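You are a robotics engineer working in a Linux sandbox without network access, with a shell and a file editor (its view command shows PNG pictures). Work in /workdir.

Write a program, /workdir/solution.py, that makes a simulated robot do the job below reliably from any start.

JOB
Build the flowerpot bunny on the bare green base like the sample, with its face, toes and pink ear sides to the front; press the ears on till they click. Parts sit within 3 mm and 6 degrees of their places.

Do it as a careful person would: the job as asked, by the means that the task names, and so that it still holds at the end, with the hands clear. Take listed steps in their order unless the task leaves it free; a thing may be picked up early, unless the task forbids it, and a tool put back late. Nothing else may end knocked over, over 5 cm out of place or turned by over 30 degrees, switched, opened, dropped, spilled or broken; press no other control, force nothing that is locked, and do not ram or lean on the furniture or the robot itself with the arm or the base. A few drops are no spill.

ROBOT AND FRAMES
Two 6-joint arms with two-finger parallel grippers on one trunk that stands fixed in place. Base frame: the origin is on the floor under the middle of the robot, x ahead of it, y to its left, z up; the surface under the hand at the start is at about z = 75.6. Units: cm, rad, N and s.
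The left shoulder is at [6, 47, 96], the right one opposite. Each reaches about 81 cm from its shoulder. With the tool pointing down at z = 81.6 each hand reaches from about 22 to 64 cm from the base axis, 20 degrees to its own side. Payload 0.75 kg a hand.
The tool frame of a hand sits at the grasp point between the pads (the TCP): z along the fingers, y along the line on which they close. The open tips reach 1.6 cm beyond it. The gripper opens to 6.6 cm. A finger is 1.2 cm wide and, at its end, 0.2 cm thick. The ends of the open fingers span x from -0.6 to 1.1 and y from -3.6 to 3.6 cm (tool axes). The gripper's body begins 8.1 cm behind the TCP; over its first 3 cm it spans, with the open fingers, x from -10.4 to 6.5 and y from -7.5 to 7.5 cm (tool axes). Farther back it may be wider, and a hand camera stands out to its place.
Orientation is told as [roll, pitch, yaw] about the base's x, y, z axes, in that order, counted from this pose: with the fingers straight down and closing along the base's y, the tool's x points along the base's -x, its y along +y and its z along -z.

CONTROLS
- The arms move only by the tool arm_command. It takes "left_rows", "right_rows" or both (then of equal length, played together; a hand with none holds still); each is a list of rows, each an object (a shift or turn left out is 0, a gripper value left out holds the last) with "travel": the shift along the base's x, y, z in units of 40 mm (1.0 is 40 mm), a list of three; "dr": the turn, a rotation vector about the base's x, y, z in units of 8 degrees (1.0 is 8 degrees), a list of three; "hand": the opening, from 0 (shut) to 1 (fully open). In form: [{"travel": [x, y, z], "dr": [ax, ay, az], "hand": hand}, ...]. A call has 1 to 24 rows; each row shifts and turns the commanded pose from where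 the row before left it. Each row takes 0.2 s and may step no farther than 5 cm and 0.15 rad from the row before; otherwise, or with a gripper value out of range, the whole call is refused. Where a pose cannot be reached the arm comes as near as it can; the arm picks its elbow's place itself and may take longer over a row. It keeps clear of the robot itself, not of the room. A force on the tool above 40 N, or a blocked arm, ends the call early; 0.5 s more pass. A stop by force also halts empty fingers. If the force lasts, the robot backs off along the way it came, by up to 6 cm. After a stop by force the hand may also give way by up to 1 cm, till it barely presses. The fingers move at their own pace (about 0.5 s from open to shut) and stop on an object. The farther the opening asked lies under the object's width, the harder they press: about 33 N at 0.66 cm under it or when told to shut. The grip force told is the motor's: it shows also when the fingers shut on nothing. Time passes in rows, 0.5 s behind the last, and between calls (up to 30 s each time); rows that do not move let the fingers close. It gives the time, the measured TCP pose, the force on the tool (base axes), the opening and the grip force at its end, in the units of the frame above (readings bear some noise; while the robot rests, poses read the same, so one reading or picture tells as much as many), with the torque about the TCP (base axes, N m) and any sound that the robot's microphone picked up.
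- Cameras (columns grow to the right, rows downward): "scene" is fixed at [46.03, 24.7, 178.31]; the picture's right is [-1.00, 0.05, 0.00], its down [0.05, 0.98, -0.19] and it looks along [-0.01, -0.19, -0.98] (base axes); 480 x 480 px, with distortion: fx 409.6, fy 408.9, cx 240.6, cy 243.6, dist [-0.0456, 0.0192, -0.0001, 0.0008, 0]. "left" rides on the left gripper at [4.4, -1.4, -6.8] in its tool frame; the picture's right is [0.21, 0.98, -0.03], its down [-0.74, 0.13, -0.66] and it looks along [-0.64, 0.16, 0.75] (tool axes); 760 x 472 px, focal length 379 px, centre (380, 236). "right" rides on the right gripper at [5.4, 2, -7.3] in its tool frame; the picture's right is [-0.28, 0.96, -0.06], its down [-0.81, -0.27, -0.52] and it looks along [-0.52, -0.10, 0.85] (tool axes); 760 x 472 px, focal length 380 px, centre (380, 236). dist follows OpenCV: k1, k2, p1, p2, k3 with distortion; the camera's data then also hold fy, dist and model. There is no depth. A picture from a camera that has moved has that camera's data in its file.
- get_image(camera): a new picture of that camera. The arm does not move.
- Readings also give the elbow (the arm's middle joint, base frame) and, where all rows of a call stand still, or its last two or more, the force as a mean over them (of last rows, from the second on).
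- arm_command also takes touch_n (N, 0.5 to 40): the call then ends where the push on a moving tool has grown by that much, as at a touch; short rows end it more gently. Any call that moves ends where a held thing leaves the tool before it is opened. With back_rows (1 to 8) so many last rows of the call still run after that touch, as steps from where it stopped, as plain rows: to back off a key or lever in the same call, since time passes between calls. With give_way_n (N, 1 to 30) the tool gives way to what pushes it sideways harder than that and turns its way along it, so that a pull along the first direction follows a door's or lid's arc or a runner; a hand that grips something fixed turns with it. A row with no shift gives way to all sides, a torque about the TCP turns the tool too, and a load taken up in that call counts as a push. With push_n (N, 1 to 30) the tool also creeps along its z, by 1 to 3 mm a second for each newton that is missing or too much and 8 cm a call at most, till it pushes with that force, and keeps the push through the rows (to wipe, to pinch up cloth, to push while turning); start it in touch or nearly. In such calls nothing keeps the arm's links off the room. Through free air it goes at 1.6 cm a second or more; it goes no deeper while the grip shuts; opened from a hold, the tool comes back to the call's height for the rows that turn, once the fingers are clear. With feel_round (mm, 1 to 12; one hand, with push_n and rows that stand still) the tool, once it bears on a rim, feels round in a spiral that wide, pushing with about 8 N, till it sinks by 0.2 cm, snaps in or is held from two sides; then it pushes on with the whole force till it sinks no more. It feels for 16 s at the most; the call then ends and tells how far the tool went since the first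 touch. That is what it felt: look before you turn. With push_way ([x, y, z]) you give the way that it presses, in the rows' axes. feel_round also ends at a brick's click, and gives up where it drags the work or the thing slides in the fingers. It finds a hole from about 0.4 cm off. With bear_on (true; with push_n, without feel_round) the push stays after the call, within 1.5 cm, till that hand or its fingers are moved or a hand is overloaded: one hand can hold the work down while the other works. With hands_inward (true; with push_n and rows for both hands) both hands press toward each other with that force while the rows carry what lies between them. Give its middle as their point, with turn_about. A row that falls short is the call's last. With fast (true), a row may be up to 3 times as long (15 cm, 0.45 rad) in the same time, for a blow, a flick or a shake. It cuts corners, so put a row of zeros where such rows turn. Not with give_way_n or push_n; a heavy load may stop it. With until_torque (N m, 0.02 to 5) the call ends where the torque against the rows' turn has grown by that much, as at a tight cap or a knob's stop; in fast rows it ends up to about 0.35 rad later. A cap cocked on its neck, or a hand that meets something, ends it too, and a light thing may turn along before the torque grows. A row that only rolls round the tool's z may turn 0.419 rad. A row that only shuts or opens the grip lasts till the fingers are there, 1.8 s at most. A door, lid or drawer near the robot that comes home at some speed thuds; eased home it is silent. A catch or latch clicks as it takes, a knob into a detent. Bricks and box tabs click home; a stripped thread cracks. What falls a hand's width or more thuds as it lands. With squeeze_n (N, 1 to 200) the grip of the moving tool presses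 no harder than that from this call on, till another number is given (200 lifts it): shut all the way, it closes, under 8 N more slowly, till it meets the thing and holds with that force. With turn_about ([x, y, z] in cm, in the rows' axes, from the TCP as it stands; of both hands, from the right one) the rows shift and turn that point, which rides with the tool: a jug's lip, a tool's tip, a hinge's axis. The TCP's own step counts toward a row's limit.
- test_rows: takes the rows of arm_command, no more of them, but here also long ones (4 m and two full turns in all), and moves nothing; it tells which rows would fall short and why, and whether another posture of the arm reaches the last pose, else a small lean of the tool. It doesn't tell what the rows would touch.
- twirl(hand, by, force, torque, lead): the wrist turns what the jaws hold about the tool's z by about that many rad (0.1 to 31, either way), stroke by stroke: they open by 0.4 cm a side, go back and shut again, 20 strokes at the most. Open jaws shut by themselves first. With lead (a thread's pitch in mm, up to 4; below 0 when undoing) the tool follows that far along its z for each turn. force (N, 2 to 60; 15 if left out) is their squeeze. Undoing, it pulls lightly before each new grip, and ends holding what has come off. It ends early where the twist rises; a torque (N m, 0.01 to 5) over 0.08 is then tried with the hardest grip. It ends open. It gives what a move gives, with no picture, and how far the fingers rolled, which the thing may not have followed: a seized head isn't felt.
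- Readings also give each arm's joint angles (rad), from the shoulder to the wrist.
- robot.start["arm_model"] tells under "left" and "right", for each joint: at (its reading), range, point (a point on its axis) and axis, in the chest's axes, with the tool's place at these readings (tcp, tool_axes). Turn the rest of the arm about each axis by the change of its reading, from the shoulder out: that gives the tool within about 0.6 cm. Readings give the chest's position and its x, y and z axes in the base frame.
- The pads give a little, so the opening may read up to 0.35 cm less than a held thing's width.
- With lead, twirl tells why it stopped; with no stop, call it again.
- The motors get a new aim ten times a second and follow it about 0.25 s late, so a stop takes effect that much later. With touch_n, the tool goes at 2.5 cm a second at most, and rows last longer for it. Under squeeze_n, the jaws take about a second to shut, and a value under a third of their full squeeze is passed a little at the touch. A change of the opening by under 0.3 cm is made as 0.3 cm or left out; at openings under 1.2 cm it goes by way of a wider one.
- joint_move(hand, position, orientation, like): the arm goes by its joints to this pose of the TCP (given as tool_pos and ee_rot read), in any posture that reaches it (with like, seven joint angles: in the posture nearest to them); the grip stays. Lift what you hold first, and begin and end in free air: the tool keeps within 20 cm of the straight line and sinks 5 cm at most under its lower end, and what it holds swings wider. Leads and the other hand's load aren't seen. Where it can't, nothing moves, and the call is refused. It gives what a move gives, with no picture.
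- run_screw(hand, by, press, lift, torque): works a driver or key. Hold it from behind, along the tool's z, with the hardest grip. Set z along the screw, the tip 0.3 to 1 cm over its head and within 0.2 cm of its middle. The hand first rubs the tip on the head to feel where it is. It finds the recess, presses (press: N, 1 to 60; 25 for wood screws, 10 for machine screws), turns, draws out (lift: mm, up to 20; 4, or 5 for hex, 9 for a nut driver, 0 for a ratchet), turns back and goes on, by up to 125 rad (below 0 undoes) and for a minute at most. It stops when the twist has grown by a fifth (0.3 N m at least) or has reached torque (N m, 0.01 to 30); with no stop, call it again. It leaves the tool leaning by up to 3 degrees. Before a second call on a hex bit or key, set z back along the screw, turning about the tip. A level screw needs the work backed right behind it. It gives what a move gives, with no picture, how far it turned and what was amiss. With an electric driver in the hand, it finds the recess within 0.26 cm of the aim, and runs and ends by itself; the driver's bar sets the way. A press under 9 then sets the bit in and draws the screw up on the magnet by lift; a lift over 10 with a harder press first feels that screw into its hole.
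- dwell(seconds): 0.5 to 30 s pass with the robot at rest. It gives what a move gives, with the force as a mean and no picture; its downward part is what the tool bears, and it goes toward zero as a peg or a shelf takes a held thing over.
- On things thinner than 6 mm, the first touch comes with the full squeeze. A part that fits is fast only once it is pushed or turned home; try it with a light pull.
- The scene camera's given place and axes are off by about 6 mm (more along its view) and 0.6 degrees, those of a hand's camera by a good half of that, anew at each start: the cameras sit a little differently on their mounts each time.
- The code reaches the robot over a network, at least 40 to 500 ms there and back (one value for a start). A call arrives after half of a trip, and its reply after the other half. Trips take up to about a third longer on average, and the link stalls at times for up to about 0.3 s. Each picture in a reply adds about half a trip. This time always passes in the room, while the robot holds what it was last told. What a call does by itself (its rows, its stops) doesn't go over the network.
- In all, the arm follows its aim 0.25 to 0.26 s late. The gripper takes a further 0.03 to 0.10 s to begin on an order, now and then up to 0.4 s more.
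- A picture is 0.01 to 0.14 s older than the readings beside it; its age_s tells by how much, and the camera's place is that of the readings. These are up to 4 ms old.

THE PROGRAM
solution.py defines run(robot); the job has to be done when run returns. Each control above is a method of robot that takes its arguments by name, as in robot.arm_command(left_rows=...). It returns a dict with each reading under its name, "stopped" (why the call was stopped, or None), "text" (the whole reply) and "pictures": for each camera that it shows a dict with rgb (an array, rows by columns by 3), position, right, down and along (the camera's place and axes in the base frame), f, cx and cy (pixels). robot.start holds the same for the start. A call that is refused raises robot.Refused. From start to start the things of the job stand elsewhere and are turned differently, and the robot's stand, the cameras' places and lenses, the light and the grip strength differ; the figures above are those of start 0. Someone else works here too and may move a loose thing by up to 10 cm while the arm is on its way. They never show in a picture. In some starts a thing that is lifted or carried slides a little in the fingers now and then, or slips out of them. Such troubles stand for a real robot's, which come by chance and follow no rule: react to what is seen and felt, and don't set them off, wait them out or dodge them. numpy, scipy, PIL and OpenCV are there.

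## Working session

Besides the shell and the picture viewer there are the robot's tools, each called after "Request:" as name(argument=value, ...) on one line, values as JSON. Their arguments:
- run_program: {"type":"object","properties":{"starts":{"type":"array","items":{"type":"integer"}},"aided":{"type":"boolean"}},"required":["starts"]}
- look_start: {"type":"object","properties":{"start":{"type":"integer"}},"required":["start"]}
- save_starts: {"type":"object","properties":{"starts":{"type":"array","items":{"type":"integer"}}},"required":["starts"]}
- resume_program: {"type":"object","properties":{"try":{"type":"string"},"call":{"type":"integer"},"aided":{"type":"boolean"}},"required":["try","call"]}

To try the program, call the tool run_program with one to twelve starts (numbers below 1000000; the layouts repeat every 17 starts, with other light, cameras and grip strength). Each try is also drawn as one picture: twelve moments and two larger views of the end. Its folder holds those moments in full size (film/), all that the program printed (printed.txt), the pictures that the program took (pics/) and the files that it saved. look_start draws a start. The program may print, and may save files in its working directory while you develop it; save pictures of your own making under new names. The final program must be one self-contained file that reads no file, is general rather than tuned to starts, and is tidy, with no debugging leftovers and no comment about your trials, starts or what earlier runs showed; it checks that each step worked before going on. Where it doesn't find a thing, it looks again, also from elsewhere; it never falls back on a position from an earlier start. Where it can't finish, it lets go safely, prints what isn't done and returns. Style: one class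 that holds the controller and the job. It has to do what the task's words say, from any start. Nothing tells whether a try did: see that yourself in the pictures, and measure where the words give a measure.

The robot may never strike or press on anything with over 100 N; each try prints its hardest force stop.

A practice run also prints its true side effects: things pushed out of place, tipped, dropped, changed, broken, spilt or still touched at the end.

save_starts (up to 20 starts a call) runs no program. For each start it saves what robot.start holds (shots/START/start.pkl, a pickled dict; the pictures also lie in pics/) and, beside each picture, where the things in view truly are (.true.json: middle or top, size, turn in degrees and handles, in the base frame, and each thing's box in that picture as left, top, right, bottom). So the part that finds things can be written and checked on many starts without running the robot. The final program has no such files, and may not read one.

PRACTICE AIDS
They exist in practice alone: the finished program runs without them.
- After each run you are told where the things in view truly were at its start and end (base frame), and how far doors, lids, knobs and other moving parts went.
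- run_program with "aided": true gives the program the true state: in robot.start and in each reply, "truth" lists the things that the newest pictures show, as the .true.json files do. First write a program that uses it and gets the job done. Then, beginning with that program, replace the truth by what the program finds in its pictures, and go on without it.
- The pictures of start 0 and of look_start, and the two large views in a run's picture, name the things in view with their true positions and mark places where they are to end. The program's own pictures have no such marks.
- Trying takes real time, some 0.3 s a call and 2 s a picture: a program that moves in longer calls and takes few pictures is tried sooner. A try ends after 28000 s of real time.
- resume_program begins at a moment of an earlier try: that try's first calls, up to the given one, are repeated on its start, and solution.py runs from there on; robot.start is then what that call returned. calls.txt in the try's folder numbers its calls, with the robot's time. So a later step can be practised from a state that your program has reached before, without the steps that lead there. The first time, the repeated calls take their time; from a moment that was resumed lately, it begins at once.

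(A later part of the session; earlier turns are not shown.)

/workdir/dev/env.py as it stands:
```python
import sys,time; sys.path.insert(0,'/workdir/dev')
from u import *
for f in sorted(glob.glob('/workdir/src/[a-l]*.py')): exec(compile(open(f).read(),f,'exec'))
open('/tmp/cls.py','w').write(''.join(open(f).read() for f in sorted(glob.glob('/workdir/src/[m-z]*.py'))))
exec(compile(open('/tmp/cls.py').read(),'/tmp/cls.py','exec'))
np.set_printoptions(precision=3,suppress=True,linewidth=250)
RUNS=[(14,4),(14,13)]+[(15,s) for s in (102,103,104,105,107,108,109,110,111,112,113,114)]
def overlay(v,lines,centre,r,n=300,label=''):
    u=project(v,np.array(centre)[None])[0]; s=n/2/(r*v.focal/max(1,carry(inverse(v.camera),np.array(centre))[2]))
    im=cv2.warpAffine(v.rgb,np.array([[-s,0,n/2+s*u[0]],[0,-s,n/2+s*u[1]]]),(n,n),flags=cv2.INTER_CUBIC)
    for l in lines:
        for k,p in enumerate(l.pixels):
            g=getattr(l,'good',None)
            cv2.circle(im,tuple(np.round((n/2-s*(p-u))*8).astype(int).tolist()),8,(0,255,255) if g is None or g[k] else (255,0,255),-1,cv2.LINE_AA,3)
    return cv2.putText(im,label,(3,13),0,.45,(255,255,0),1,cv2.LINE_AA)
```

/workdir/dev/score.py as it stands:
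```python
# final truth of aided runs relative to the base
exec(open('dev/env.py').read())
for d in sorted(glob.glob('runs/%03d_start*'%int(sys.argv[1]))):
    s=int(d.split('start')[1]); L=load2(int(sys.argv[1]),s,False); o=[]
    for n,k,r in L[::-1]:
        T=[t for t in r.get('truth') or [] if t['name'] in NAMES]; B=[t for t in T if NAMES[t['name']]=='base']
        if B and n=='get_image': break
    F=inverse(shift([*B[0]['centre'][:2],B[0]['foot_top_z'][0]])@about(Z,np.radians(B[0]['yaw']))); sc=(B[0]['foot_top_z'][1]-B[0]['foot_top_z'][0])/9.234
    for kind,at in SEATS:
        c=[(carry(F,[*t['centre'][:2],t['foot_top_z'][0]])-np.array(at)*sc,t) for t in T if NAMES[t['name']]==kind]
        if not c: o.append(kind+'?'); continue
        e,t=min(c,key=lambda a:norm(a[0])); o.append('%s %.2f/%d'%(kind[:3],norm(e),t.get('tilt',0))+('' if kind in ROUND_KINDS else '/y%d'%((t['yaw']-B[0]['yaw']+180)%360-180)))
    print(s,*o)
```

Request:
run_program(starts=[130,132,133,135,137,138,139,140,141,142,144,151], aided=true)

```text
start 130: the program ran to its end; ended at 881 s after 500 calls; force stops 0; side effects: none; picture: runs/026_start130/film.png
truly, at the start (base frame, cm): green plaster base middle [50.4, 2.0, 79.9], turned -87.0 degrees; wooden bunny paw middle [38.3, 3.4, 75.8], turned -25.0 degrees; wooden bunny paw middle [55.8, 19.7, 75.8], turned -173.0 degrees; flowered clay pot middle [56.3, 13.3, 77.6], turned -63.0 degrees; blue pleated ruff middle [45.8, 36.5, 75.5], turned 178.0 degrees; wooden bunny head middle [41.9, 20.5, 77.4], turned 87.0 degrees; wooden carrot ornament middle [57.3, -16.7, 75.8], turned -13.0 degrees; wooden bunny ear middle [46.2, -11.5, 79.6], turned -64.0 degrees; wooden bunny ear middle [45.3, -14.6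, 79.6], turned -157.0 degrees; drying peg holder middle [44.5, -15.8, 76.2], turned -96.0 degrees; sample flowerpot bunny middle [53.8, -29.4, 84.9], turned -82.0 degrees; wooden gift tag middle [66.0, -2.6, 75.2], turned 9.0 degrees; rubber stamp middle [63.7, -24.2, 76.4], turned -67.0 degrees; ink pad middle [70.1, -11.9, 75.9], turned -129.0 degrees
truly, at the end (base frame, cm): green plaster base middle [51.0, 2.2, 79.9], turned -92.0 degrees; wooden bunny paw middle [47.4, 0.7, 77.4], turned -92.0 degrees; wooden bunny paw middle [47.4, 3.9, 77.4], turned -92.0 degrees; flowered clay pot middle [52.1, 2.1, 79.2], turned -113.0 degrees; blue pleated ruff middle [52.2, 2.1, 82.3], turned 76.0 degrees; wooden bunny head middle [52.2, 2.2, 85.1], turned -89.0 degrees; wooden carrot ornament middle [50.0, -2.2, 78.7], turned 103.0 degrees; wooden bunny ear middle [52.2, 3.2, 89.6], turned -90.0 degrees; wooden bunny ear middle [52.2, 1.1, 89.6], turned -91.0 degrees; sample flowerpot bunny middle [53.8, -29.4, 84.9], turned -82.0 degrees; rubber stamp middle [63.7, -24.2, 76.4], turned -67.0 degrees; drying peg holder middle [44.5, -15.8, 76.2], turned -96.0 degrees
truly, parts that move: soap pump plunger slides from 0 (shut) to 12 (open) mm: -0 at the start, -0 to -0 on the way, -0 at the end; ink pad lid turns from 0 (shut) to 180 (open) degrees: 180 at the start, 180 to 180 on the way, 180 at the end
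Setback: the ruff is not where it was
FOUND ruff 0.56 [46.6 43.2 75.5] [-0. -0.  1.]
The bunny is built.
wall 1723 cpu 139

start 132: the program did not end by itself; ended at 95 s after 56 calls; force stops 0; side effects: none; picture: runs/026_start132/film.png
truly, at the start (base frame, cm): green plaster base middle [54.8, 4.8, 81.7], turned -62.0 degrees; wooden bunny paw middle [44.3, 9.6, 77.5], turned 38.0 degrees; wooden bunny paw middle [48.4, 32.3, 77.5], turned -126.0 degrees; flowered clay pot middle [51.5, 24.4, 79.4], turned -104.0 degrees; blue pleated ruff middle [48.1, -22.3, 77.2], turned -47.0 degrees; wooden bunny head middle [44.8, 20.9, 79.2], turned -10.0 degrees; wooden carrot ornament middle [57.3, -10.2, 77.5], turned -163.0 degrees; wooden bunny ear middle [47.4, -4.6, 81.4], turned 93.0 degrees; wooden bunny ear middle [48.7, -10.3, 81.4], turned 6.0 degrees; drying peg holder middle [49.5, -8.2, 77.9], turned -74.0 degrees; sample flowerpot bunny middle [62.8, -23.2, 86.8], turned -85.0 degrees
truly, at the end (base frame, cm): green plaster base middle [54.8, 4.8, 81.7], turned -62.0 degrees; wooden bunny paw middle [44.3, 9.6, 77.5], turned 38.0 degrees; wooden bunny paw middle [48.4, 32.3, 77.5], turned -126.0 degrees; flowered clay pot middle [51.5, 24.4, 79.4], turned -104.0 degrees; blue pleated ruff middle [48.1, -22.3, 77.2], turned -47.0 degrees; wooden bunny head middle [44.8, 20.9, 79.2], turned -10.0 degrees; wooden carrot ornament middle [57.3, -10.2, 77.5], turned -163.0 degrees; wooden bunny ear middle [47.4, -4.6, 81.4], turned 93.0 degrees; wooden bunny ear middle [48.7, -10.3, 81.4], turned 6.0 degrees; sample flowerpot bunny middle [62.8, -23.2, 86.8], turned -85.0 degrees; drying peg holder middle [49.5, -8.2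, 77.9], turned -74.0 degrees
truly, parts that move: soap pump plunger slides from 0 (shut) to 12 (open) mm: -0 at the start, -0 to -0 on the way, -0 at the end; ink pad lid turns from 0 (shut) to 180 (open) degrees: 180 at the start, 180 to 180 on the way, 180 at the end

start 133: the program ran to its end; ended at 746 s after 448 calls; force stops 0; side effects: none; picture: runs/026_start133/film.png
truly, at the start (base frame, cm): green plaster base middle [46.6, -1.6, 79.8], turned -90.0 degrees; wooden bunny paw middle [35.0, -3.4, 75.8], turned -23.0 degrees; wooden bunny paw middle [48.7, 11.2, 75.8], turned -106.0 degrees; flowered clay pot middle [58.1, 11.1, 77.6], turned 179.0 degrees; blue pleated ruff middle [55.9, 24.4, 75.5], turned -106.0 degrees; wooden bunny head middle [39.8, 14.6, 77.4], turned -16.0 degrees; wooden carrot ornament middle [33.9, -21.8, 75.7], turned -168.0 degrees; wooden bunny ear middle [46.3, -16.9, 79.4], turned 122.0 degrees; wooden bunny ear middle [43.6, -22.1, 79.4], turned 26.0 degrees; drying peg holder middle [44.1, -20.5, 76.2], turned -131.0 degrees; sample flowerpot bunny middle [43.1, -34.2, 84.6], turned -96.0 degrees; wooden gift tag middle [58.1, -9.7, 75.2], turned 152.0 degrees; ink pad middle [58.2, -24.1, 75.8], turned -75.0 degrees; rubber stamp middle [53.5, -35.0, 76.4], turned -86.0 degrees; ink pad lid middle [64.9, -22.3, 75.3], turned to 180.0 degrees (shut 0.0, open 180.0)
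truly, at the end (base frame, cm): 
truly, parts that move: ink pad lid turns from 0 (shut) to 180 (open) degrees: 180 at the start, 180 to 180 on the way, 180 at the end; soap pump plunger slides from 0 (shut) to 12 (open) mm: -0 at the start, -0 to -0 on the way, -0 at the end
The bunny is built.
wall 1522 cpu 120

start 135: the program ran to its end; ended at 1071 s after 459 calls; force stops 0; side effects: none; picture: runs/026_start135/film.png
truly, at the start (base frame, cm): green plaster base middle [46.2, 12.0, 81.3], turned -86.0 degrees; wooden bunny paw middle [32.2, 8.9, 77.4], turned -126.0 degrees; wooden bunny paw middle [32.1, 4.2, 77.4], turned -118.0 degrees; flowered clay pot middle [36.9, 37.3, 79.2], turned -13.0 degrees; blue pleated ruff middle [44.0, -8.7, 77.1], turned 85.0 degrees; wooden bunny head middle [46.0, 24.3, 79.0], turned 180.0 degrees; wooden carrot ornament middle [46.2, 1.0, 77.4], turned 49.0 degrees; wooden bunny ear middle [35.9, -0.5, 81.0], turned -88.0 degrees; wooden bunny ear middle [35.8, -4.3, 81.0], turned 54.0 degrees; sample flowerpot bunny middle [39.7, -21.1, 86.1], turned -96.0 degrees; drying peg holder middle [34.5, -4.0, 77.8], turned -109.0 degrees; rubber stamp middle [52.0, -14.1, 79.1], turned -61.0 degrees; wooden gift tag middle [55.9, 4.2, 76.9], turned -15.0 degrees; ink pad middle [60.8, -6.7, 77.6], turned -132.0 degrees; wooden plaque middle [62.2, -23.8, 77.1], turned -112.0 degrees; ink pad lid middle [66.5, -11.9, 77.0], turned to 180.0 degrees (shut 0.0, open 180.0)
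truly, at the end (base frame, cm): green plaster base middle [46.3, 12.0, 81.3], turned -85.0 degrees; wooden bunny paw middle [43.0, 10.1, 78.9], turned -85.0 degrees; wooden bunny paw middle [42.7, 13.2, 78.9], turned -85.0 degrees; flowered clay pot middle [47.4, 12.0, 80.7], turned 7.0 degrees; blue pleated ruff middle [47.4, 12.1, 83.6], turned 99.0 degrees; wooden bunny head middle [47.4, 12.1, 86.3], turned -84.0 degrees; wooden carrot ornament middle [45.9, 7.8, 80.2], turned 66.0 degrees; wooden bunny ear middle [47.5, 11.1, 90.6], turned -83.0 degrees; wooden bunny ear middle [47.3, 13.1, 90.6], turned -84.0 degrees; sample flowerpot bunny middle [39.7, -21.1, 86.1], turned -96.0 degrees; soap pump plunger middle [77.7, -21.9, 94.8], slid to -0.0 (shut 0.0, open 1.2); wooden plaque middle [62.2, -23.8, 77.1], turned -112.0 degrees; rubber stamp middle [52.0, -14.1, 79.1], turned -61.0 degrees; soap pump middle [78.5, -22.2, 85.6], turned -111.0 degrees
truly, parts that move: ink pad lid turns from 0 (shut) to 180 (open) degrees: 180 at the start, 180 to 180 on the way, 180 at the end; soap pump plunger slides from 0 (shut) to 12 (open) mm: -0 at the start, -0 to -0 on the way, -0 at the end; top drawer unit drawer slides from 0 (shut) to 455 (open) mm: 0 at the start, 0 to 0 on the way, 0 at the end
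Setback: the left arm has no free way
Setback: the left arm has no free way
The bunny is built.
wall 1945 cpu 148

start 137: the program ran to its end; ended at 1144 s after 620 calls; force stops 0; side effects: none; picture: runs/026_start137/film.png
truly, at the start (base frame, cm): green plaster base middle [54.4, 1.7, 79.9], turned -99.0 degrees; wooden bunny paw middle [45.8, 11.7, 75.9], turned -82.0 degrees; wooden bunny paw middle [50.7, 20.5, 75.9], turned 127.0 degrees; flowered clay pot middle [63.2, 12.2, 77.7], turned -63.0 degrees; blue pleated ruff middle [59.2, 27.9, 75.6], turned -30.0 degrees; wooden bunny head middle [40.8, -1.6, 77.5], turned -141.0 degrees; wooden carrot ornament middle [58.9, -11.7, 75.8], turned 86.0 degrees; wooden bunny ear middle [50.0, -9.1, 79.6], turned 29.0 degrees; wooden bunny ear middle [48.7, -13.7, 79.6], turned -169.0 degrees; drying peg holder middle [49.6, -14.2, 76.3], turned -105.0 degrees; sample flowerpot bunny middle [52.7, -32.1, 84.8], turned -91.0 degrees
truly, at the end (base frame, cm): green plaster base middle [54.7, 1.6, 79.9], turned -98.0 degrees; wooden bunny paw middle [51.4, 3.6, 77.4], turned -98.0 degrees; wooden bunny paw middle [51.0, 0.5, 77.4], turned -98.0 degrees; flowered clay pot middle [55.8, 1.4, 79.2], turned -129.0 degrees; blue pleated ruff middle [55.8, 1.4, 82.2], turned 25.0 degrees; wooden bunny head middle [55.8, 1.4, 85.0], turned -99.0 degrees; wooden carrot ornament middle [53.3, -2.5, 78.7], turned 54.0 degrees; wooden bunny ear middle [56.0, 2.4, 89.4], turned -98.0 degrees; wooden bunny ear middle [55.6, 0.4, 89.4], turned -99.0 degrees; sample flowerpot bunny middle [52.7, -32.1, 84.8], turned -91.0 degrees; rubber stamp middle [63.9, -29.0, 77.5], turned -89.0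 degrees; drying peg holder middle [49.6, -14.2, 76.3], turned -105.0 degrees
truly, parts that move: soap pump plunger slides from 0 (shut) to 12 (open) mm: -0 at the start, -0 to -0 on the way, -0 at the end; ink pad lid turns from 0 (shut) to 180 (open) degrees: 180 at the start, 180 to 180 on the way, 180 at the end
Setback: the paw is not where it was
FOUND paw 0.61 [46.3  2.2 76. ] [-0. -0.  1.]
Setback: the paw is not where it was
The bunny is built.
wall 1913 cpu 154

start 138: the program did not end by itself; ended at 86 s after 56 calls; force stops 0; side effects: none; picture: runs/026_start138/film.png
truly, at the start (base frame, cm): green plaster base middle [47.4, 1.7, 81.1], turned -108.0 degrees; wooden bunny paw middle [45.3, 14.2, 77.2], turned -131.0 degrees; wooden bunny paw middle [33.2, -6.7, 77.2], turned 171.0 degrees; flowered clay pot middle [44.9, 22.4, 79.0], turned 62.0 degrees; blue pleated ruff middle [37.8, 10.3, 76.9], turned -15.0 degrees; wooden bunny head middle [54.9, 17.2, 78.8], turned 139.0 degrees; wooden carrot ornament middle [47.4, -9.8, 77.1], turned 172.0 degrees; wooden bunny ear middle [41.9, -8.7, 80.8], turned -3.0 degrees; wooden bunny ear middle [38.8, -14.4, 80.8], turned 91.0 degrees; drying peg holder middle [39.4, -13.1, 77.6], turned -113.0 degrees; sample flowerpot bunny middle [42.4, -28.6, 86.0], turned -103.0 degrees; ink pad middle [54.1, -13.1, 77.3], turned -103.0 degrees; rubber stamp middle [53.2, -27.5, 77.8], turned -92.0 degrees; ink pad lid middle [61.3, -14.7, 76.7], turned to 180.0 degrees (shut 0.0, open 180.0); wooden gift tag middle [61.2, -1.3, 76.6], turned -45.0 degrees; wooden plaque middle [63.4, -31.5, 76.8], turned -140.0 degrees
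truly, at the end (base frame, cm): green plaster base middle [47.4, 1.7, 81.1], turned -108.0 degrees; wooden bunny paw middle [45.3, 14.2, 77.2], turned -131.0 degrees; wooden bunny paw middle [33.2, -6.7, 77.2], turned 171.0 degrees; flowered clay pot middle [44.9, 22.4, 79.0], turned 62.0 degrees; blue pleated ruff middle [37.8, 10.3, 76.9], turned -15.0 degrees; wooden bunny head middle [54.9, 17.2, 78.8], turned 139.0 degrees; wooden carrot ornament middle [47.4, -9.8, 77.1], turned 172.0 degrees; wooden bunny ear middle [41.9, -8.7, 80.8], turned -3.0 degrees; wooden bunny ear middle [38.8, -14.4, 80.8], turned 91.0 degrees; sample flowerpot bunny middle [42.4, -28.6, 86.0], turned -103.0 degrees; rubber stamp middle [53.2, -27.5, 77.8], turned -92.0 degrees; wooden plaque middle [63.4, -31.5, 76.8], turned -140.0 degrees; soap pump plunger middle [79.6, -30.6, 94.5], slid to -0.0 (shut 0.0, open 1.2); soap pump middle [80.4, -30.9, 85.3], turned -113.0 degrees; drying peg holder middle [39.4, -13.1, 77.6], turned -113.0 degrees; ink pad middle [54.1, -13.1, 77.3], turned -103.0 degrees
truly, parts that move: ink pad lid turns from 0 (shut) to 180 (open) degrees: 180 at the start, 180 to 180 on the way, 180 at the end; soap pump plunger slides from 0 (shut) to 12 (open) mm: -0 at the start, -0 to -0 on the way, -0 at the end

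start 139: the program ran to its end; ended at 922 s after 477 calls; force stops 0; side effects: none; picture: runs/026_start139/film.png
truly, at the start (base frame, cm): green plaster base middle [46.1, -5.3, 81.4], turned -79.0 degrees; wooden bunny paw middle [41.8, -16.6, 77.3], turned 36.0 degrees; wooden bunny paw middle [58.1, 21.1, 77.3], turned -42.0 degrees; flowered clay pot middle [42.7, 13.3, 79.2], turned -62.0 degrees; blue pleated ruff middle [45.9, 23.8, 77.1], turned -148.0 degrees; wooden bunny head middle [52.7, 4.6, 79.0], turned -47.0 degrees; wooden carrot ornament middle [49.8, -17.0, 77.3], turned -88.0 degrees; wooden bunny ear middle [35.0, -8.6, 81.1], turned 45.0 degrees; wooden bunny ear middle [35.0, -16.9, 81.1], turned -64.0 degrees; drying peg holder middle [35.1, -14.3, 77.8], turned -97.0 degrees; sample flowerpot bunny middle [45.8, -36.5, 86.4], turned -94.0 degrees; ink pad middle [60.4, -21.9, 77.4], turned -85.0 degrees; rubber stamp middle [56.3, -33.3, 77.8], turned -93.0 degrees; wooden gift tag middle [60.8, -11.8, 76.8], turned -2.0 degrees; ink pad lid middle [67.6, -21.2, 76.9], turned to 180.0 degrees (shut 0.0, open 180.0)
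truly, at the end (base frame, cm): green plaster base middle [46.5, -5.2, 81.4], turned -81.0 degrees; wooden bunny paw middle [43.2, -7.3, 78.9], turned -82.0 degrees; wooden bunny paw middle [42.7, -4.2, 78.9], turned -81.0 degrees; flowered clay pot middle [47.6, -5.1, 80.8], turned -26.0 degrees; blue pleated ruff middle [47.6, -5.0, 83.8], turned -81.0 degrees; wooden bunny head middle [47.6, -5.0, 86.6], turned -81.0 degrees; wooden carrot ornament middle [46.3, -9.6, 80.3], turned -172.0 degrees; wooden bunny ear middle [47.5, -4.0, 91.1], turned -82.0 degrees; wooden bunny ear middle [47.8, -6.1, 91.1], turned -83.0 degrees; sample flowerpot bunny middle [45.8, -36.5, 86.4], turned -94.0 degrees; rubber stamp middle [56.3, -33.3, 77.8], turned -93.0 degrees; soap pump plunger middle [79.1, -37.0, 94.7], slid to -0.0 (shut 0.0, open 1.2); wooden plaque middle [65.0, -40.0, 77.0], turned -94.0 degrees; ink pad middle [60.4, -21.9, 77.4], turned -85.0 degrees; soap pump middle [79.9, -37.3, 85.5], turned -112.0 degrees; drying peg holder middle [35.1, -14.3, 77.8], turned -97.0 degrees
truly, parts that move: ink pad lid turns from 0 (shut) to 180 (open) degrees: 180 at the start, 180 to 180 on the way, 180 at the end; soap pump plunger slides from 0 (shut) to 12 (open) mm: -0 at the start, -0 to -0 on the way, -0 at the end
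The bunny is built.
wall 1908 cpu 143

start 140: the program ran to its end; ended at 1050 s after 601 calls; force stops 0; side effects: none; picture: runs/026_start140/film.png
truly, at the start (base frame, cm): green plaster base middle [51.6, -9.1, 80.3], turned -125.0 degrees; wooden bunny paw middle [44.9, -2.5, 76.4], turned -32.0 degrees; wooden bunny paw middle [42.6, -11.3, 76.4], turned -180.0 degrees; flowered clay pot middle [58.0, -1.2, 78.1], turned -100.0 degrees; blue pleated ruff middle [63.3, 12.4, 76.1], turned -166.0 degrees; wooden bunny head middle [46.8, 15.6, 77.9], turned 129.0 degrees; wooden carrot ornament middle [49.3, -32.2, 76.3], turned 123.0 degrees; wooden bunny ear middle [45.1, -20.3, 80.0], turned 106.0 degrees; wooden bunny ear middle [46.5, -25.5, 80.0], turned 99.0 degrees; drying peg holder middle [47.6, -24.8, 76.7], turned -75.0 degrees; sample flowerpot bunny middle [48.5, -41.2, 85.1], turned -103.0 degrees; ink pad middle [64.0, -27.4, 76.5], turned -99.0 degrees; rubber stamp middle [60.3, -41.8, 77.0], turned -109.0 degrees
truly, at the end (base frame, cm): green plaster base middle [51.8, -9.4, 80.3], turned -124.0 degrees; wooden bunny paw middle [48.1, -8.7, 77.9], turned -124.0 degrees; wooden bunny paw middle [49.8, -6.2, 77.9], turned -124.0 degrees; flowered clay pot middle [52.7, -10.0, 79.7], turned -135.0 degrees; blue pleated ruff middle [52.7, -10.0, 82.6], turned 162.0 degrees; wooden bunny head middle [52.7, -10.0, 85.3], turned -123.0 degrees; wooden carrot ornament middle [48.8, -12.5, 79.2], turned -19.0 degrees; wooden bunny ear middle [52.2, -10.9, 89.7], turned -124.0 degrees; wooden bunny ear middle [53.3, -9.2, 89.7], turned -123.0 degrees; sample flowerpot bunny middle [48.5, -41.2, 85.1], turned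 -103.0 degrees; drying peg holder middle [47.6, -24.8, 76.7], turned -75.0 degrees; rubber stamp middle [60.3, -41.8, 77.0], turned -109.0 degrees; ink pad middle [64.0, -27.4, 76.5], turned -99.0 degrees; soap pump plunger middle [83.3, -42.9, 93.7], slid to -0.0 (shut 0.0, open 1.2); wooden plaque middle [69.1, -45.4, 76.0], turned -96.0 degrees; ink pad lid middle [71.8, -28.6, 76.0], turned to 180.0 degrees (shut 0.0, open 180.0)
truly, parts that move: soap pump plunger slides from 0 (shut) to 12 (open) mm: -0 at the start, -0 to -0 on the way, -0 at the end; ink pad lid turns from 0 (shut) to 180 (open) degrees: 180 at the start, 180 to 180 on the way, 180 at the end
Setback: something is in the right hand's way
The bunny is built.
wall 1922 cpu 142

start 141: the program ran to its end; ended at 1572 s after 892 calls; force stops 0; side effects: none; picture: runs/026_start141/film.png
truly, at the start (base frame, cm): green plaster base middle [54.1, -4.7, 79.8], turned -100.0 degrees; wooden bunny paw middle [37.8, -22.0, 75.9], turned -48.0 degrees; wooden bunny paw middle [57.4, -20.6, 75.9], turned -113.0 degrees; flowered clay pot middle [62.8, 9.1, 77.7], turned -5.0 degrees; blue pleated ruff middle [49.1, 7.3, 75.7], turned 52.0 degrees; wooden bunny head middle [60.8, 15.8, 77.5], turned -66.0 degrees; wooden carrot ornament middle [39.4, -7.4, 75.9], turned -103.0 degrees; wooden bunny ear middle [42.6, -14.6, 79.5], turned -30.0 degrees; wooden bunny ear middle [43.8, -21.6, 79.5], turned 52.0 degrees; drying peg holder middle [43.8, -19.9, 76.3], turned -87.0 degrees; sample flowerpot bunny middle [53.0, -37.0, 84.5], turned -110.0 degrees; rubber stamp middle [63.3, -33.5, 76.6], turned -95.0 degrees; ink pad middle [65.7, -23.3, 76.1], turned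 -99.0 degrees
truly, at the end (base frame, cm): green plaster base middle [54.9, -4.7, 79.8], turned -106.0 degrees; wooden bunny paw middle [52.1, -2.3, 77.4], turned -106.0 degrees; wooden bunny paw middle [51.3, -5.2, 77.4], turned -106.0 degrees; flowered clay pot middle [56.1, -5.0, 79.2], turned -63.0 degrees; blue pleated ruff middle [56.1, -5.0, 82.0], turned 14.0 degrees; wooden bunny head middle [56.0, -5.0, 84.7], turned -111.0 degrees; wooden carrot ornament middle [53.1, -8.5, 78.7], turned 77.0 degrees; wooden bunny ear middle [55.7, -5.9, 89.0], turned -101.0 degrees; wooden bunny ear middle [56.4, -4.1, 89.0], turned -111.0 degrees; sample flowerpot bunny middle [53.0, -37.0, 84.5], turned -110.0 degrees; rubber stamp middle [63.3, -33.5, 76.6], turned -95.0 degrees; drying peg holder middle [43.8, -19.9, 76.3], turned -87.0 degrees; wooden plaque middle [70.6, -41.3, 75.6], turned -96.0 degrees; ink pad middle [65.7, -23.3, 76.1], turned -99.0 degrees; soap pump plunger middle [84.9, -38.9, 93.3], slid to -0.0 (shut 0.0, open 1.2)
truly, parts that move: soap pump plunger slides from 0 (shut) to 12 (open) mm: -0 at the start, -0 to -0 on the way, -0 at the end; ink pad lid turns from 0 (shut) to 180 (open) degrees: 180 at the start, 180 to 180 on the way, 180 at the end; top drawer unit drawer slides from 0 (shut) to 455 (open) mm: 0 at the start, 0 to 0 on the way, 0 at the end
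Setback: no loose carrot is in sight
Setback: no loose carrot is in sight
Setback: no loose carrot is in sight
Setback: something is in the left hand's way
The bunny is built.
wall 2493 cpu 190

start 142: the program ran to its end; ended at 831 s after 469 calls; force stops 1, the hardest at 40 N; side effects: none; picture: runs/026_start142/film.png
truly, at the start (base frame, cm): green plaster base middle [44.7, -12.1, 79.9], turned 11.0 degrees; wooden bunny paw middle [40.0, -23.9, 75.8], turned -103.0 degrees; wooden bunny paw middle [54.9, 9.6, 75.8], turned 155.0 degrees; flowered clay pot middle [39.2, 5.7, 77.7], turned 62.0 degrees; blue pleated ruff middle [47.8, 10.9, 75.5], turned 179.0 degrees; wooden bunny head middle [47.3, 3.5, 77.5], turned -126.0 degrees; wooden carrot ornament middle [47.5, -25.4, 75.8], turned 11.0 degrees; wooden bunny ear middle [33.2, -20.1, 79.6], turned -17.0 degrees; wooden bunny ear middle [34.2, -25.3, 79.6], turned -101.0 degrees; drying peg holder middle [34.4, -24.2, 76.2], turned -92.0 degrees; sample flowerpot bunny middle [41.3, -44.2, 85.0], turned -97.0 degrees; wooden gift tag middle [56.6, -16.4, 75.2], turned 18.0 degrees; ink pad middle [55.9, -31.6, 75.9], turned -102.0 degrees; rubber stamp middle [52.2, -42.6, 76.4], turned -108.0 degrees; ink pad lid middle [63.5, -33.2, 75.4], turned to 180.0 degrees (shut 0.0, open 180.0); wooden gift tag middle [67.9, -23.6, 75.2], turned -28.0 degrees
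truly, at the end (base frame, cm): green plaster base middle [44.9, -12.0, 79.9], turned 12.0 degrees; wooden bunny paw middle [47.2, -15.2, 77.4], turned 12.0 degrees; wooden bunny paw middle [44.0, -15.9, 77.4], turned 12.0 degrees; flowered clay pot middle [44.7, -10.8, 79.3], turned 1.0 degrees; blue pleated ruff middle [44.7, -10.9, 82.4], turned -138.0 degrees; wooden bunny head middle [44.6, -10.8, 85.2], turned 12.0 degrees; wooden carrot ornament middle [49.4, -11.8, 78.8], turned -155.0 degrees; wooden bunny ear middle [45.6, -10.6, 89.8], turned 15.0 degrees; wooden bunny ear middle [43.6, -11.1, 89.8], turned 12.0 degrees; sample flowerpot bunny middle [41.3, -44.2, 85.0], turned -97.0 degrees; rubber stamp middle [52.2, -42.6, 76.4], turned -108.0 degrees; soap pump plunger middle [74.3, -48.0, 93.1], slid to -0.0 (shut 0.0, open 1.2); ink pad middle [55.9, -31.6, 75.9], turned -102.0 degrees; soap pump middle [75.2, -48.4, 84.0], turned -117.0 degrees; drying peg holder middle [34.4, -24.2, 76.2], turned -92.0 degrees; wooden plaque middle [60.0, -49.8, 75.5], turned -99.0 degrees
truly, parts that move: ink pad lid turns from 0 (shut) to 180 (open) degrees: 180 at the start, 180 to 180 on the way, 180 at the end; soap pump plunger slides from 0 (shut) to 12 (open) mm: -0 at the start, -0 to -0 on the way, -0 at the end
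The bunny is built.
wall 1705 cpu 147

start 144: the program ran to its end; ended at 998 s after 496 calls; force stops 0; side effects: none; picture: runs/026_start144/film.png
truly, at the start (base frame, cm): green plaster base middle [46.2, 5.1, 80.9], turned -87.0 degrees; wooden bunny paw middle [32.0, 30.6, 76.9], turned -70.0 degrees; wooden bunny paw middle [44.4, -8.0, 76.9], turned -129.0 degrees; flowered clay pot middle [42.4, 15.1, 78.7], turned -13.0 degrees; blue pleated ruff middle [35.0, 2.1, 76.7], turned -52.0 degrees; wooden bunny head middle [35.0, 10.4, 78.5], turned 127.0 degrees; wooden carrot ornament middle [33.1, -8.8, 76.9], turned 13.0 degrees; wooden bunny ear middle [38.3, -9.5, 80.6], turned -16.0 degrees; wooden bunny ear middle [39.0, -13.9, 80.6], turned -123.0 degrees; drying peg holder middle [39.9, -13.2, 77.3], turned -82.0 degrees; sample flowerpot bunny middle [49.4, -28.3, 85.7], turned -85.0 degrees; wooden gift tag middle [57.8, 0.9, 76.4], turned -24.0 degrees
truly, at the end (base frame, cm): green plaster base middle [46.5, 4.8, 80.9], turned -85.0 degrees; wooden bunny paw middle [43.3, 2.9, 78.5], turned -85.0 degrees; wooden bunny paw middle [43.0, 6.0, 78.5], turned -85.0 degrees; flowered clay pot middle [47.7, 4.9, 80.2], turned 23.0 degrees; blue pleated ruff middle [47.7, 4.9, 83.2], turned -133.0 degrees; wooden bunny head middle [47.7, 4.9, 85.9], turned -86.0 degrees; wooden carrot ornament middle [46.1, 0.6, 79.8], turned 95.0 degrees; wooden bunny ear middle [47.7, 3.9, 90.3], turned -84.0 degrees; wooden bunny ear middle [47.6, 5.9, 90.3], turned -88.0 degrees; sample flowerpot bunny middle [49.4, -28.3, 85.7], turned -85.0 degrees; rubber stamp middle [59.8, -23.4, 77.6], turned -119.0 degrees; drying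 peg holder middle [39.9, -13.2, 77.3], turned -82.0 degrees; wooden plaque middle [71.2, -28.2, 76.6], turned 98.0 degrees
truly, parts that move: soap pump plunger slides from 0 (shut) to 12 (open) mm: -0 at the start, -0 to -0 on the way, -0 at the end; ink pad lid turns from 0 (shut) to 180 (open) degrees: 180 at the start, 180 to 180 on the way, 180 at the end; top drawer unit drawer slides from 0 (shut) to 455 (open) mm: 0 at the start, 0 to 0 on the way, 0 at the end
The bunny is built.
wall 1955 cpu 149

start 151: the program ran to its end; ended at 871 s after 478 calls; force stops 0; side effects: none; picture: runs/026_start151/film.png
truly, at the start (base frame, cm): green plaster base middle [46.4, 3.3, 81.6], turned -72.0 degrees; wooden bunny paw middle [40.4, 37.7, 77.6], turned 29.0 degrees; wooden bunny paw middle [56.1, -1.5, 77.6], turned 156.0 degrees; flowered clay pot middle [53.3, 23.7, 79.4], turned 58.0 degrees; blue pleated ruff middle [47.6, 16.3, 77.3], turned 36.0 degrees; wooden bunny head middle [39.7, 24.5, 79.2], turned -164.0 degrees; wooden carrot ornament middle [56.5, -13.6, 77.5], turned 61.0 degrees; wooden bunny ear middle [43.2, -9.9, 81.3], turned 21.0 degrees; wooden bunny ear middle [42.4, -12.6, 81.3], turned -175.0 degrees; drying peg holder middle [42.4, -12.6, 78.0], turned -110.0 degrees; sample flowerpot bunny middle [55.1, -24.5, 86.6], turned -82.0 degrees; rubber stamp middle [64.9, -18.0, 78.2], turned -79.0 degrees; ink pad middle [67.6, -7.2, 77.6], turned -109.0 degrees; wooden gift tag middle [63.3, 3.0, 77.0], turned 12.0 degrees; wooden plaque middle [74.2, -23.3, 77.2], turned -80.0 degrees; soap pump middle [65.8, 17.8, 78.3], turned 99.0 degrees
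truly, at the end (base frame, cm): green plaster base middle [46.5, 3.2, 81.6], turned -70.0 degrees; wooden bunny paw middle [43.8, 0.5, 79.1], turned -70.0 degrees; wooden bunny paw middle [42.6, 3.4, 79.1], turned -69.0 degrees; flowered clay pot middle [47.6, 3.5, 81.0], turned 49.0 degrees; blue pleated ruff middle [47.6, 3.5, 84.0], turned 121.0 degrees; wooden bunny head middle [47.6, 3.5, 86.8], turned -72.0 degrees; wooden carrot ornament middle [47.3, -1.2, 80.5], turned 95.0 degrees; wooden bunny ear middle [47.3, 4.5, 91.2], turned -71.0 degrees; wooden bunny ear middle [48.0, 2.6, 91.2], turned -71.0 degrees; sample flowerpot bunny middle [55.1, -24.5, 86.6], turned -82.0 degrees; drying peg holder middle [42.3, -12.5, 78.0], turned -110.0 degrees; rubber stamp middle [64.9, -18.0, 78.2], turned -79.0 degrees
truly, parts that move: ink pad lid turns from 0 (shut) to 180 (open) degrees: 180 at the start, 180 to 180 on the way, 180 at the end; soap pump plunger slides from 0 (shut) to 12 (open) mm: -0 at the start, -0 to -0 on the way, -0 at the end
The bunny is built.
wall 1671 cpu 134
```

```bash
cd /workdir; for s in 132 138; do echo == $s; ls runs/026_start$s | head -20; cat runs/026_start$s/printed.txt | tail -5; cat runs/026_start$s/out.txt | cut -c1-150 | tail; tail -3 runs/026_start$s/calls.txt; done; python3 dev/score.py 26
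```

```text
== 132
calls.txt
ck_0.pkl
film
film.png
out.txt
pics
printed.txt
solution.py
CHECKPOINT 0 t 0.0
jaws 0.77 [ 0.236 -0.358 -0.642  0.     0.002 -0.004]
jaws 0.83 [-0.362 -0.188 -0.252  0.002 -0.002  0.003]
54 92.1 s get_image
55 94.4 s arm_command
56 94.6 s get_image
== 138
calls.txt
ck_0.pkl
film
film.png
out.txt
pics
printed.txt
solution.py
jaws 0.76 [-0.448  0.055  0.332  0.004  0.001 -0.004]
cal 476 [-0.     0.099  0.013 -0.003 -0.002  0.   ] [ 0.    -0.099 -0.013 -0.001  0.002 -0.   ] 0.00018
find base ['0.71/0.62'] others ['0.20/0.26', '0.10/0.22', '0.08/0.21', '0.14/0.18']
find sample ['0.52/0.32'] others []
find holder ['0.73/0.34'] others ['0.40/0.30', '0.37/0.29', '0.37/0.28']
find head ['0.80/0.66'] others ['0.20/0.35', '0.17/0.34', '0.20/0.29', '0.15/0.26', '0.12/0.23']
find pot ['0.52/0.53'] others ['0.13/0.31', '0.16/0.24', '0.12/0.24', '0.10/0.20']
find ruff ['0.56/0.42'] others ['0.17/0.29', '0.13/0.23', '0.15/0.23', '0.13/0.22', '0.10/0.20']
find carrot ['0.72/0.35'] others ['0.26/0.34', '0.26/0.32', '0.21/0.32', '0.22/0.31']
find paw ['0.55/0.59', '0.51/0.35'] others ['0.22/0.37', '0.20/0.34', '0.13/0.30', '0.12/0.28', '0.10/0.27', '0.15/0.26']
54 83.8 s get_image
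55 85.8 s arm_command
56 85.9 s get_image
130 paw 0.09/0/y0 paw 0.13/0/y0 car 0.10/0 pot 0.13/0 ruf 0.07/0 hea 0.07/0/y3 ear 0.10/0/y1 ear 0.08/0/y2Traceback (most recent call last):
  File "/workdir/dev/score.py", line 4, in <module>
    s=int(d.split('start')[1]); L=load2(int(sys.argv[1]),s,False); o=[]
                                  ~~~~~^^^^^^^^^^^^^^^^^^^^^^^^^^
  File "/workdir/dev/u.py", line 33, in load2
    d=glob.glob('/workdir/runs/%03d_start%s'%(n,s))[0]; L=pickle.load(open(d+'/log.pkl','rb'))
                                                                      ~~~~^^^^^^^^^^^^^^^^^^^
FileNotFoundError: [Errno 2] No such file or directory: '/workdir/runs/026_start132/log.pkl'
```

```bash
cd /workdir; cat /sys/fs/cgroup/memory.events /sys/fs/cgroup/memory.max /sys/fs/cgroup/memory.peak 2>&1; free -m; cat src/c_calibration.py
```

```text
cat: /sys/fs/cgroup/memory.events: No such file or directory
cat: /sys/fs/cgroup/memory.max: No such file or directory
cat: /sys/fs/cgroup/memory.peak: No such file or directory
               total        used        free      shared  buff/cache   available
Mem:            3984         378        3425          13         416        3605
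Swap:              0           0           0

# ---------------------------------------------------------------- calibration
# An arm's errors are its joints' offsets, its camera's slip on the bracket and the skew of its root.

ERROR_SPREAD = np.array([0.02] * 3 + [0.07] * 3 + [0.02] * 3 + [0.005] * 3 + [0.1] * 3 + [0.006, 0.006, 1e-4])
ERRORS = len(ERROR_SPREAD)


def camera_pose(picture):
    return frame([picture["right"], picture["down"], picture["along"]], picture["position"])


def camera_at(arm, reading, error):
    """The true camera pose at some joint readings, given the arm's errors."""
    skewed = Record(side=arm.side, root=nudge(arm.plain.root, error[..., 12:]))
    return tool_at(skewed, reading + error[..., :6]) @ nudge(arm.bracket, error[..., 6:12])


def amend(arms, changes):
    for arm, change in zip(arms, np.split(changes, 2)):
        arm.error = arm.error + change
        arm.root = nudge(arm.plain.root, arm.error[12:])


def project(view, points):
    local = carry(inverse(view.camera), points)
    return view.focal * local[..., :2] / np.maximum(local[..., 2:], 1e-3) + view.centre


def pixel_slopes(view, points):
    """How the pixels of points move as the points move: a 2 x 3 matrix for each."""
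    local = carry(inverse(view.camera), points)
    depth = np.maximum(local[:, 2, None, None], 0.5)
    axes = view.camera[:3, :3].T
    return view.focal / depth * (axes[:2] - local[:, :2, None] / depth * axes[2])


def on_level(view, pixels, height):
    """Where the rays through pixels meet a level plane."""
    rays = np.c_[(pixels - view.centre) / view.focal, np.ones(len(pixels))] @ view.camera[:3, :3].T
    return view.camera[:3, 3] + rays * (height - view.camera[2, 3]) / rays[:, 2:]


def table_features(view, height):
    """Pixels and descriptors of features, taken from the picture as it would look from straight above."""
    fine = 14
    chart = np.array([[1 / fine, 0, 20], [0, -1 / fine, 60], [0, 0, height], [0, 0, 1]])
    lens = np.array([[view.focal, 0, view.centre[0]], [0, view.focal, view.centre[1]], [0, 0, 1]])
    warp = lens @ inverse(view.camera)[:3] @ chart
    size = (70 * fine, 120 * fine)
    grey = cv2.GaussianBlur(cv2.cvtColor(view.rgb, cv2.COLOR_RGB2GRAY), (0, 0), 0.7)
    flat = cv2.warpPerspective(grey, warp, size, flags=cv2.WARP_INVERSE_MAP | cv2.INTER_LINEAR,
                               borderMode=cv2.BORDER_REPLICATE)
    usable = cv2.erode(view.free, np.ones((15, 15)), borderValue=0)
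    usable = cv2.warpPerspective(usable, warp, size, flags=cv2.WARP_INVERSE_MAP)
    spots, looks = cv2.SIFT_create(4000, contrastThreshold=0.01).detectAndCompute(flat, usable)
    if not spots:
        return np.zeros((0, 2)), np.zeros((0, 128))
    pixels = np.array([(*spot.pt, 1) for spot in spots]) @ warp.T
    keep = (pixels[:, 2] > 0) & np.array([spot.size < 14 for spot in spots])
    return pixels[keep, :2] / pixels[keep, 2:], unit(np.sqrt(looks[keep]))


def feature_tracks(views, height):
    """Pixels of the features that three or more views share: views x features x 2, NaN where unseen."""
    pixels, looks = zip(*[table_features(view, height) for view in views])
    places = [on_level(view, spots, height) for view, spots in zip(views, pixels)]
    first = np.cumsum([0, *map(len, pixels)])
    pairs = []
    for a, b in itertools.combinations([i for i, spots in enumerate(pixels) if len(spots) > 20], 2):
        unlike = 1 - looks[a] @ looks[b].T
        best, (least, second) = unlike.argmin(1), np.partition(unlike, 1)[:, :2].T
        here = np.flatnonzero((least < 0.65 * second) & (norm(places[a] - places[b][best]) < 12))
        here = here[unlike[:, best[here]].argmin(0) == here]
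        if len(here) >= 14:
            rays = [(pixels[i][k] - views[i].centre) / views[i].focal for i, k in ((a, here), (b, best[here]))]
            agree = cv2.findEssentialMat(*rays, np.eye(3), cv2.RANSAC, 0.999, 1 / views[a].focal)[1]
            if agree is not None and np.count_nonzero(agree) >= 12:
                pairs += [(first[a] + k, first[b] + best[k]) for k in here[agree.ravel() > 0]]
    graph = sparse.coo_matrix((np.ones(len(pairs)), np.reshape(pairs, (-1, 2)).T), shape=(first[-1],) * 2)
    count, track = connected_components(graph, directed=False)
    tracks = np.full((len(views), count, 2), np.nan)
    tracks[np.repeat(range(len(views)), np.diff(first)), track] = np.vstack(pixels)
    sightings = np.isfinite(tracks[..., 0]).sum(0)
    return tracks[:, (sightings >= 3) & (sightings > 0.8 * np.bincount(track))]


def calibrate(arms, views, height):
    """Bundle adjustment of both arms' errors.

    Returns the table's height, some points that surely lie on it and a square root of the errors' covariance.
    """
    tracks = feature_tracks(views, height)
    seen = np.isfinite(tracks[..., 0])
    points = np.nanmedian([on_level(view, pixels, height) for view, pixels in zip(views, tracks)], 0)
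    spread = np.r_[ERROR_SPREAD, ERROR_SPREAD, np.full(6 * len(views), 5e-4)]
    errors = np.zeros(len(spread))
    for lap in range(24):
        misses, by_point, by_camera = [], [], []
        by_error = np.zeros((len(views), 6, len(errors)))
        for i, view in enumerate(views):
            mine = np.eye(ERRORS, len(errors), ERRORS * (view.arm is arms[1]))
            mine[:6] += np.eye(6, len(errors), 2 * ERRORS + 6 * i)
            view.camera = camera_at(view.arm, view.reading, view.arm.error + mine @ errors)
            varied = camera_at(view.arm, view.reading, view.arm.error + mine @ errors + 1e-5 * np.eye(ERRORS))
            by_error[i] = step_between(view.camera, varied).T / 1e-5 @ mine
            slopes = pixel_slopes(view, points)
            misses.append(np.nan_to_num(tracks[i] - project(view, points)))
            by_point.append(slopes)
            by_camera.append(np.dstack([-slopes, np.cross(slopes, (points - view.camera[:3, 3])[:, None])]))
        trust = seen / np.hypot(1, norm(misses) / max(0.5, 30 * 0.7 ** lap))
        weight = trust[..., None, None] / 0.3
        misses, by_point, by_camera = weight * np.expand_dims(misses, 3), weight * by_point, weight * by_camera
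        level = 1.0 if lap < 4 else 0.0
        give = np.linalg.inv((by_point.swapaxes(2, 3) @ by_point).sum(0) + np.diag([0.01, 0.01, 0.01 + level]))
        pull = (by_point.swapaxes(2, 3) @ misses).sum(0) + level * ((height - points) * Z)[..., None]
        coupling = np.dstack(by_point.swapaxes(2, 3) @ by_camera) @ np.vstack(by_error)
        stiffness = (by_error.swapaxes(1, 2) @ (by_camera.swapaxes(2, 3) @ by_camera).sum(1) @ by_error).sum(0)
        stiffness += np.diag(spread ** -2) - np.vstack(coupling).T @ np.vstack(give @ coupling)
        force = (by_error.swapaxes(1, 2) @ (by_camera.swapaxes(2, 3) @ misses).sum(1)).sum(0)
        force -= (errors / spread ** 2)[:, None] + np.vstack(coupling).T @ np.vstack(give @ pull)
        change = np.linalg.solve(stiffness, force)
        errors += change[:, 0]
        points += np.clip(give @ (pull - coupling @ change), -10, 10)[..., 0]
    amend(arms, errors[:2 * ERRORS])
    points = points[((trust > 0.7).sum(0) >= 3) & (abs(points[:, 2] - height) < 3)]
    company = abs(points[:, 2:] - points[:, 2]) < 0.15
    if company.sum(1).max(initial=0) < 20:
        raise Setback("the pictures of the table do not match up")
    top = points[company[company.sum(1).argmax()]]
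    print('cal', tracks.shape[1], errors[12:18].round(3), errors[30:36].round(3), errors[36:].std().round(5))  # DEV
    return (top[:, 2].mean(), np.delete(top[:, :2], ConvexHull(top[:, :2]).vertices, 0),
            np.linalg.cholesky(np.linalg.inv(stiffness)[:2 * ERRORS, :2 * ERRORS]))
```

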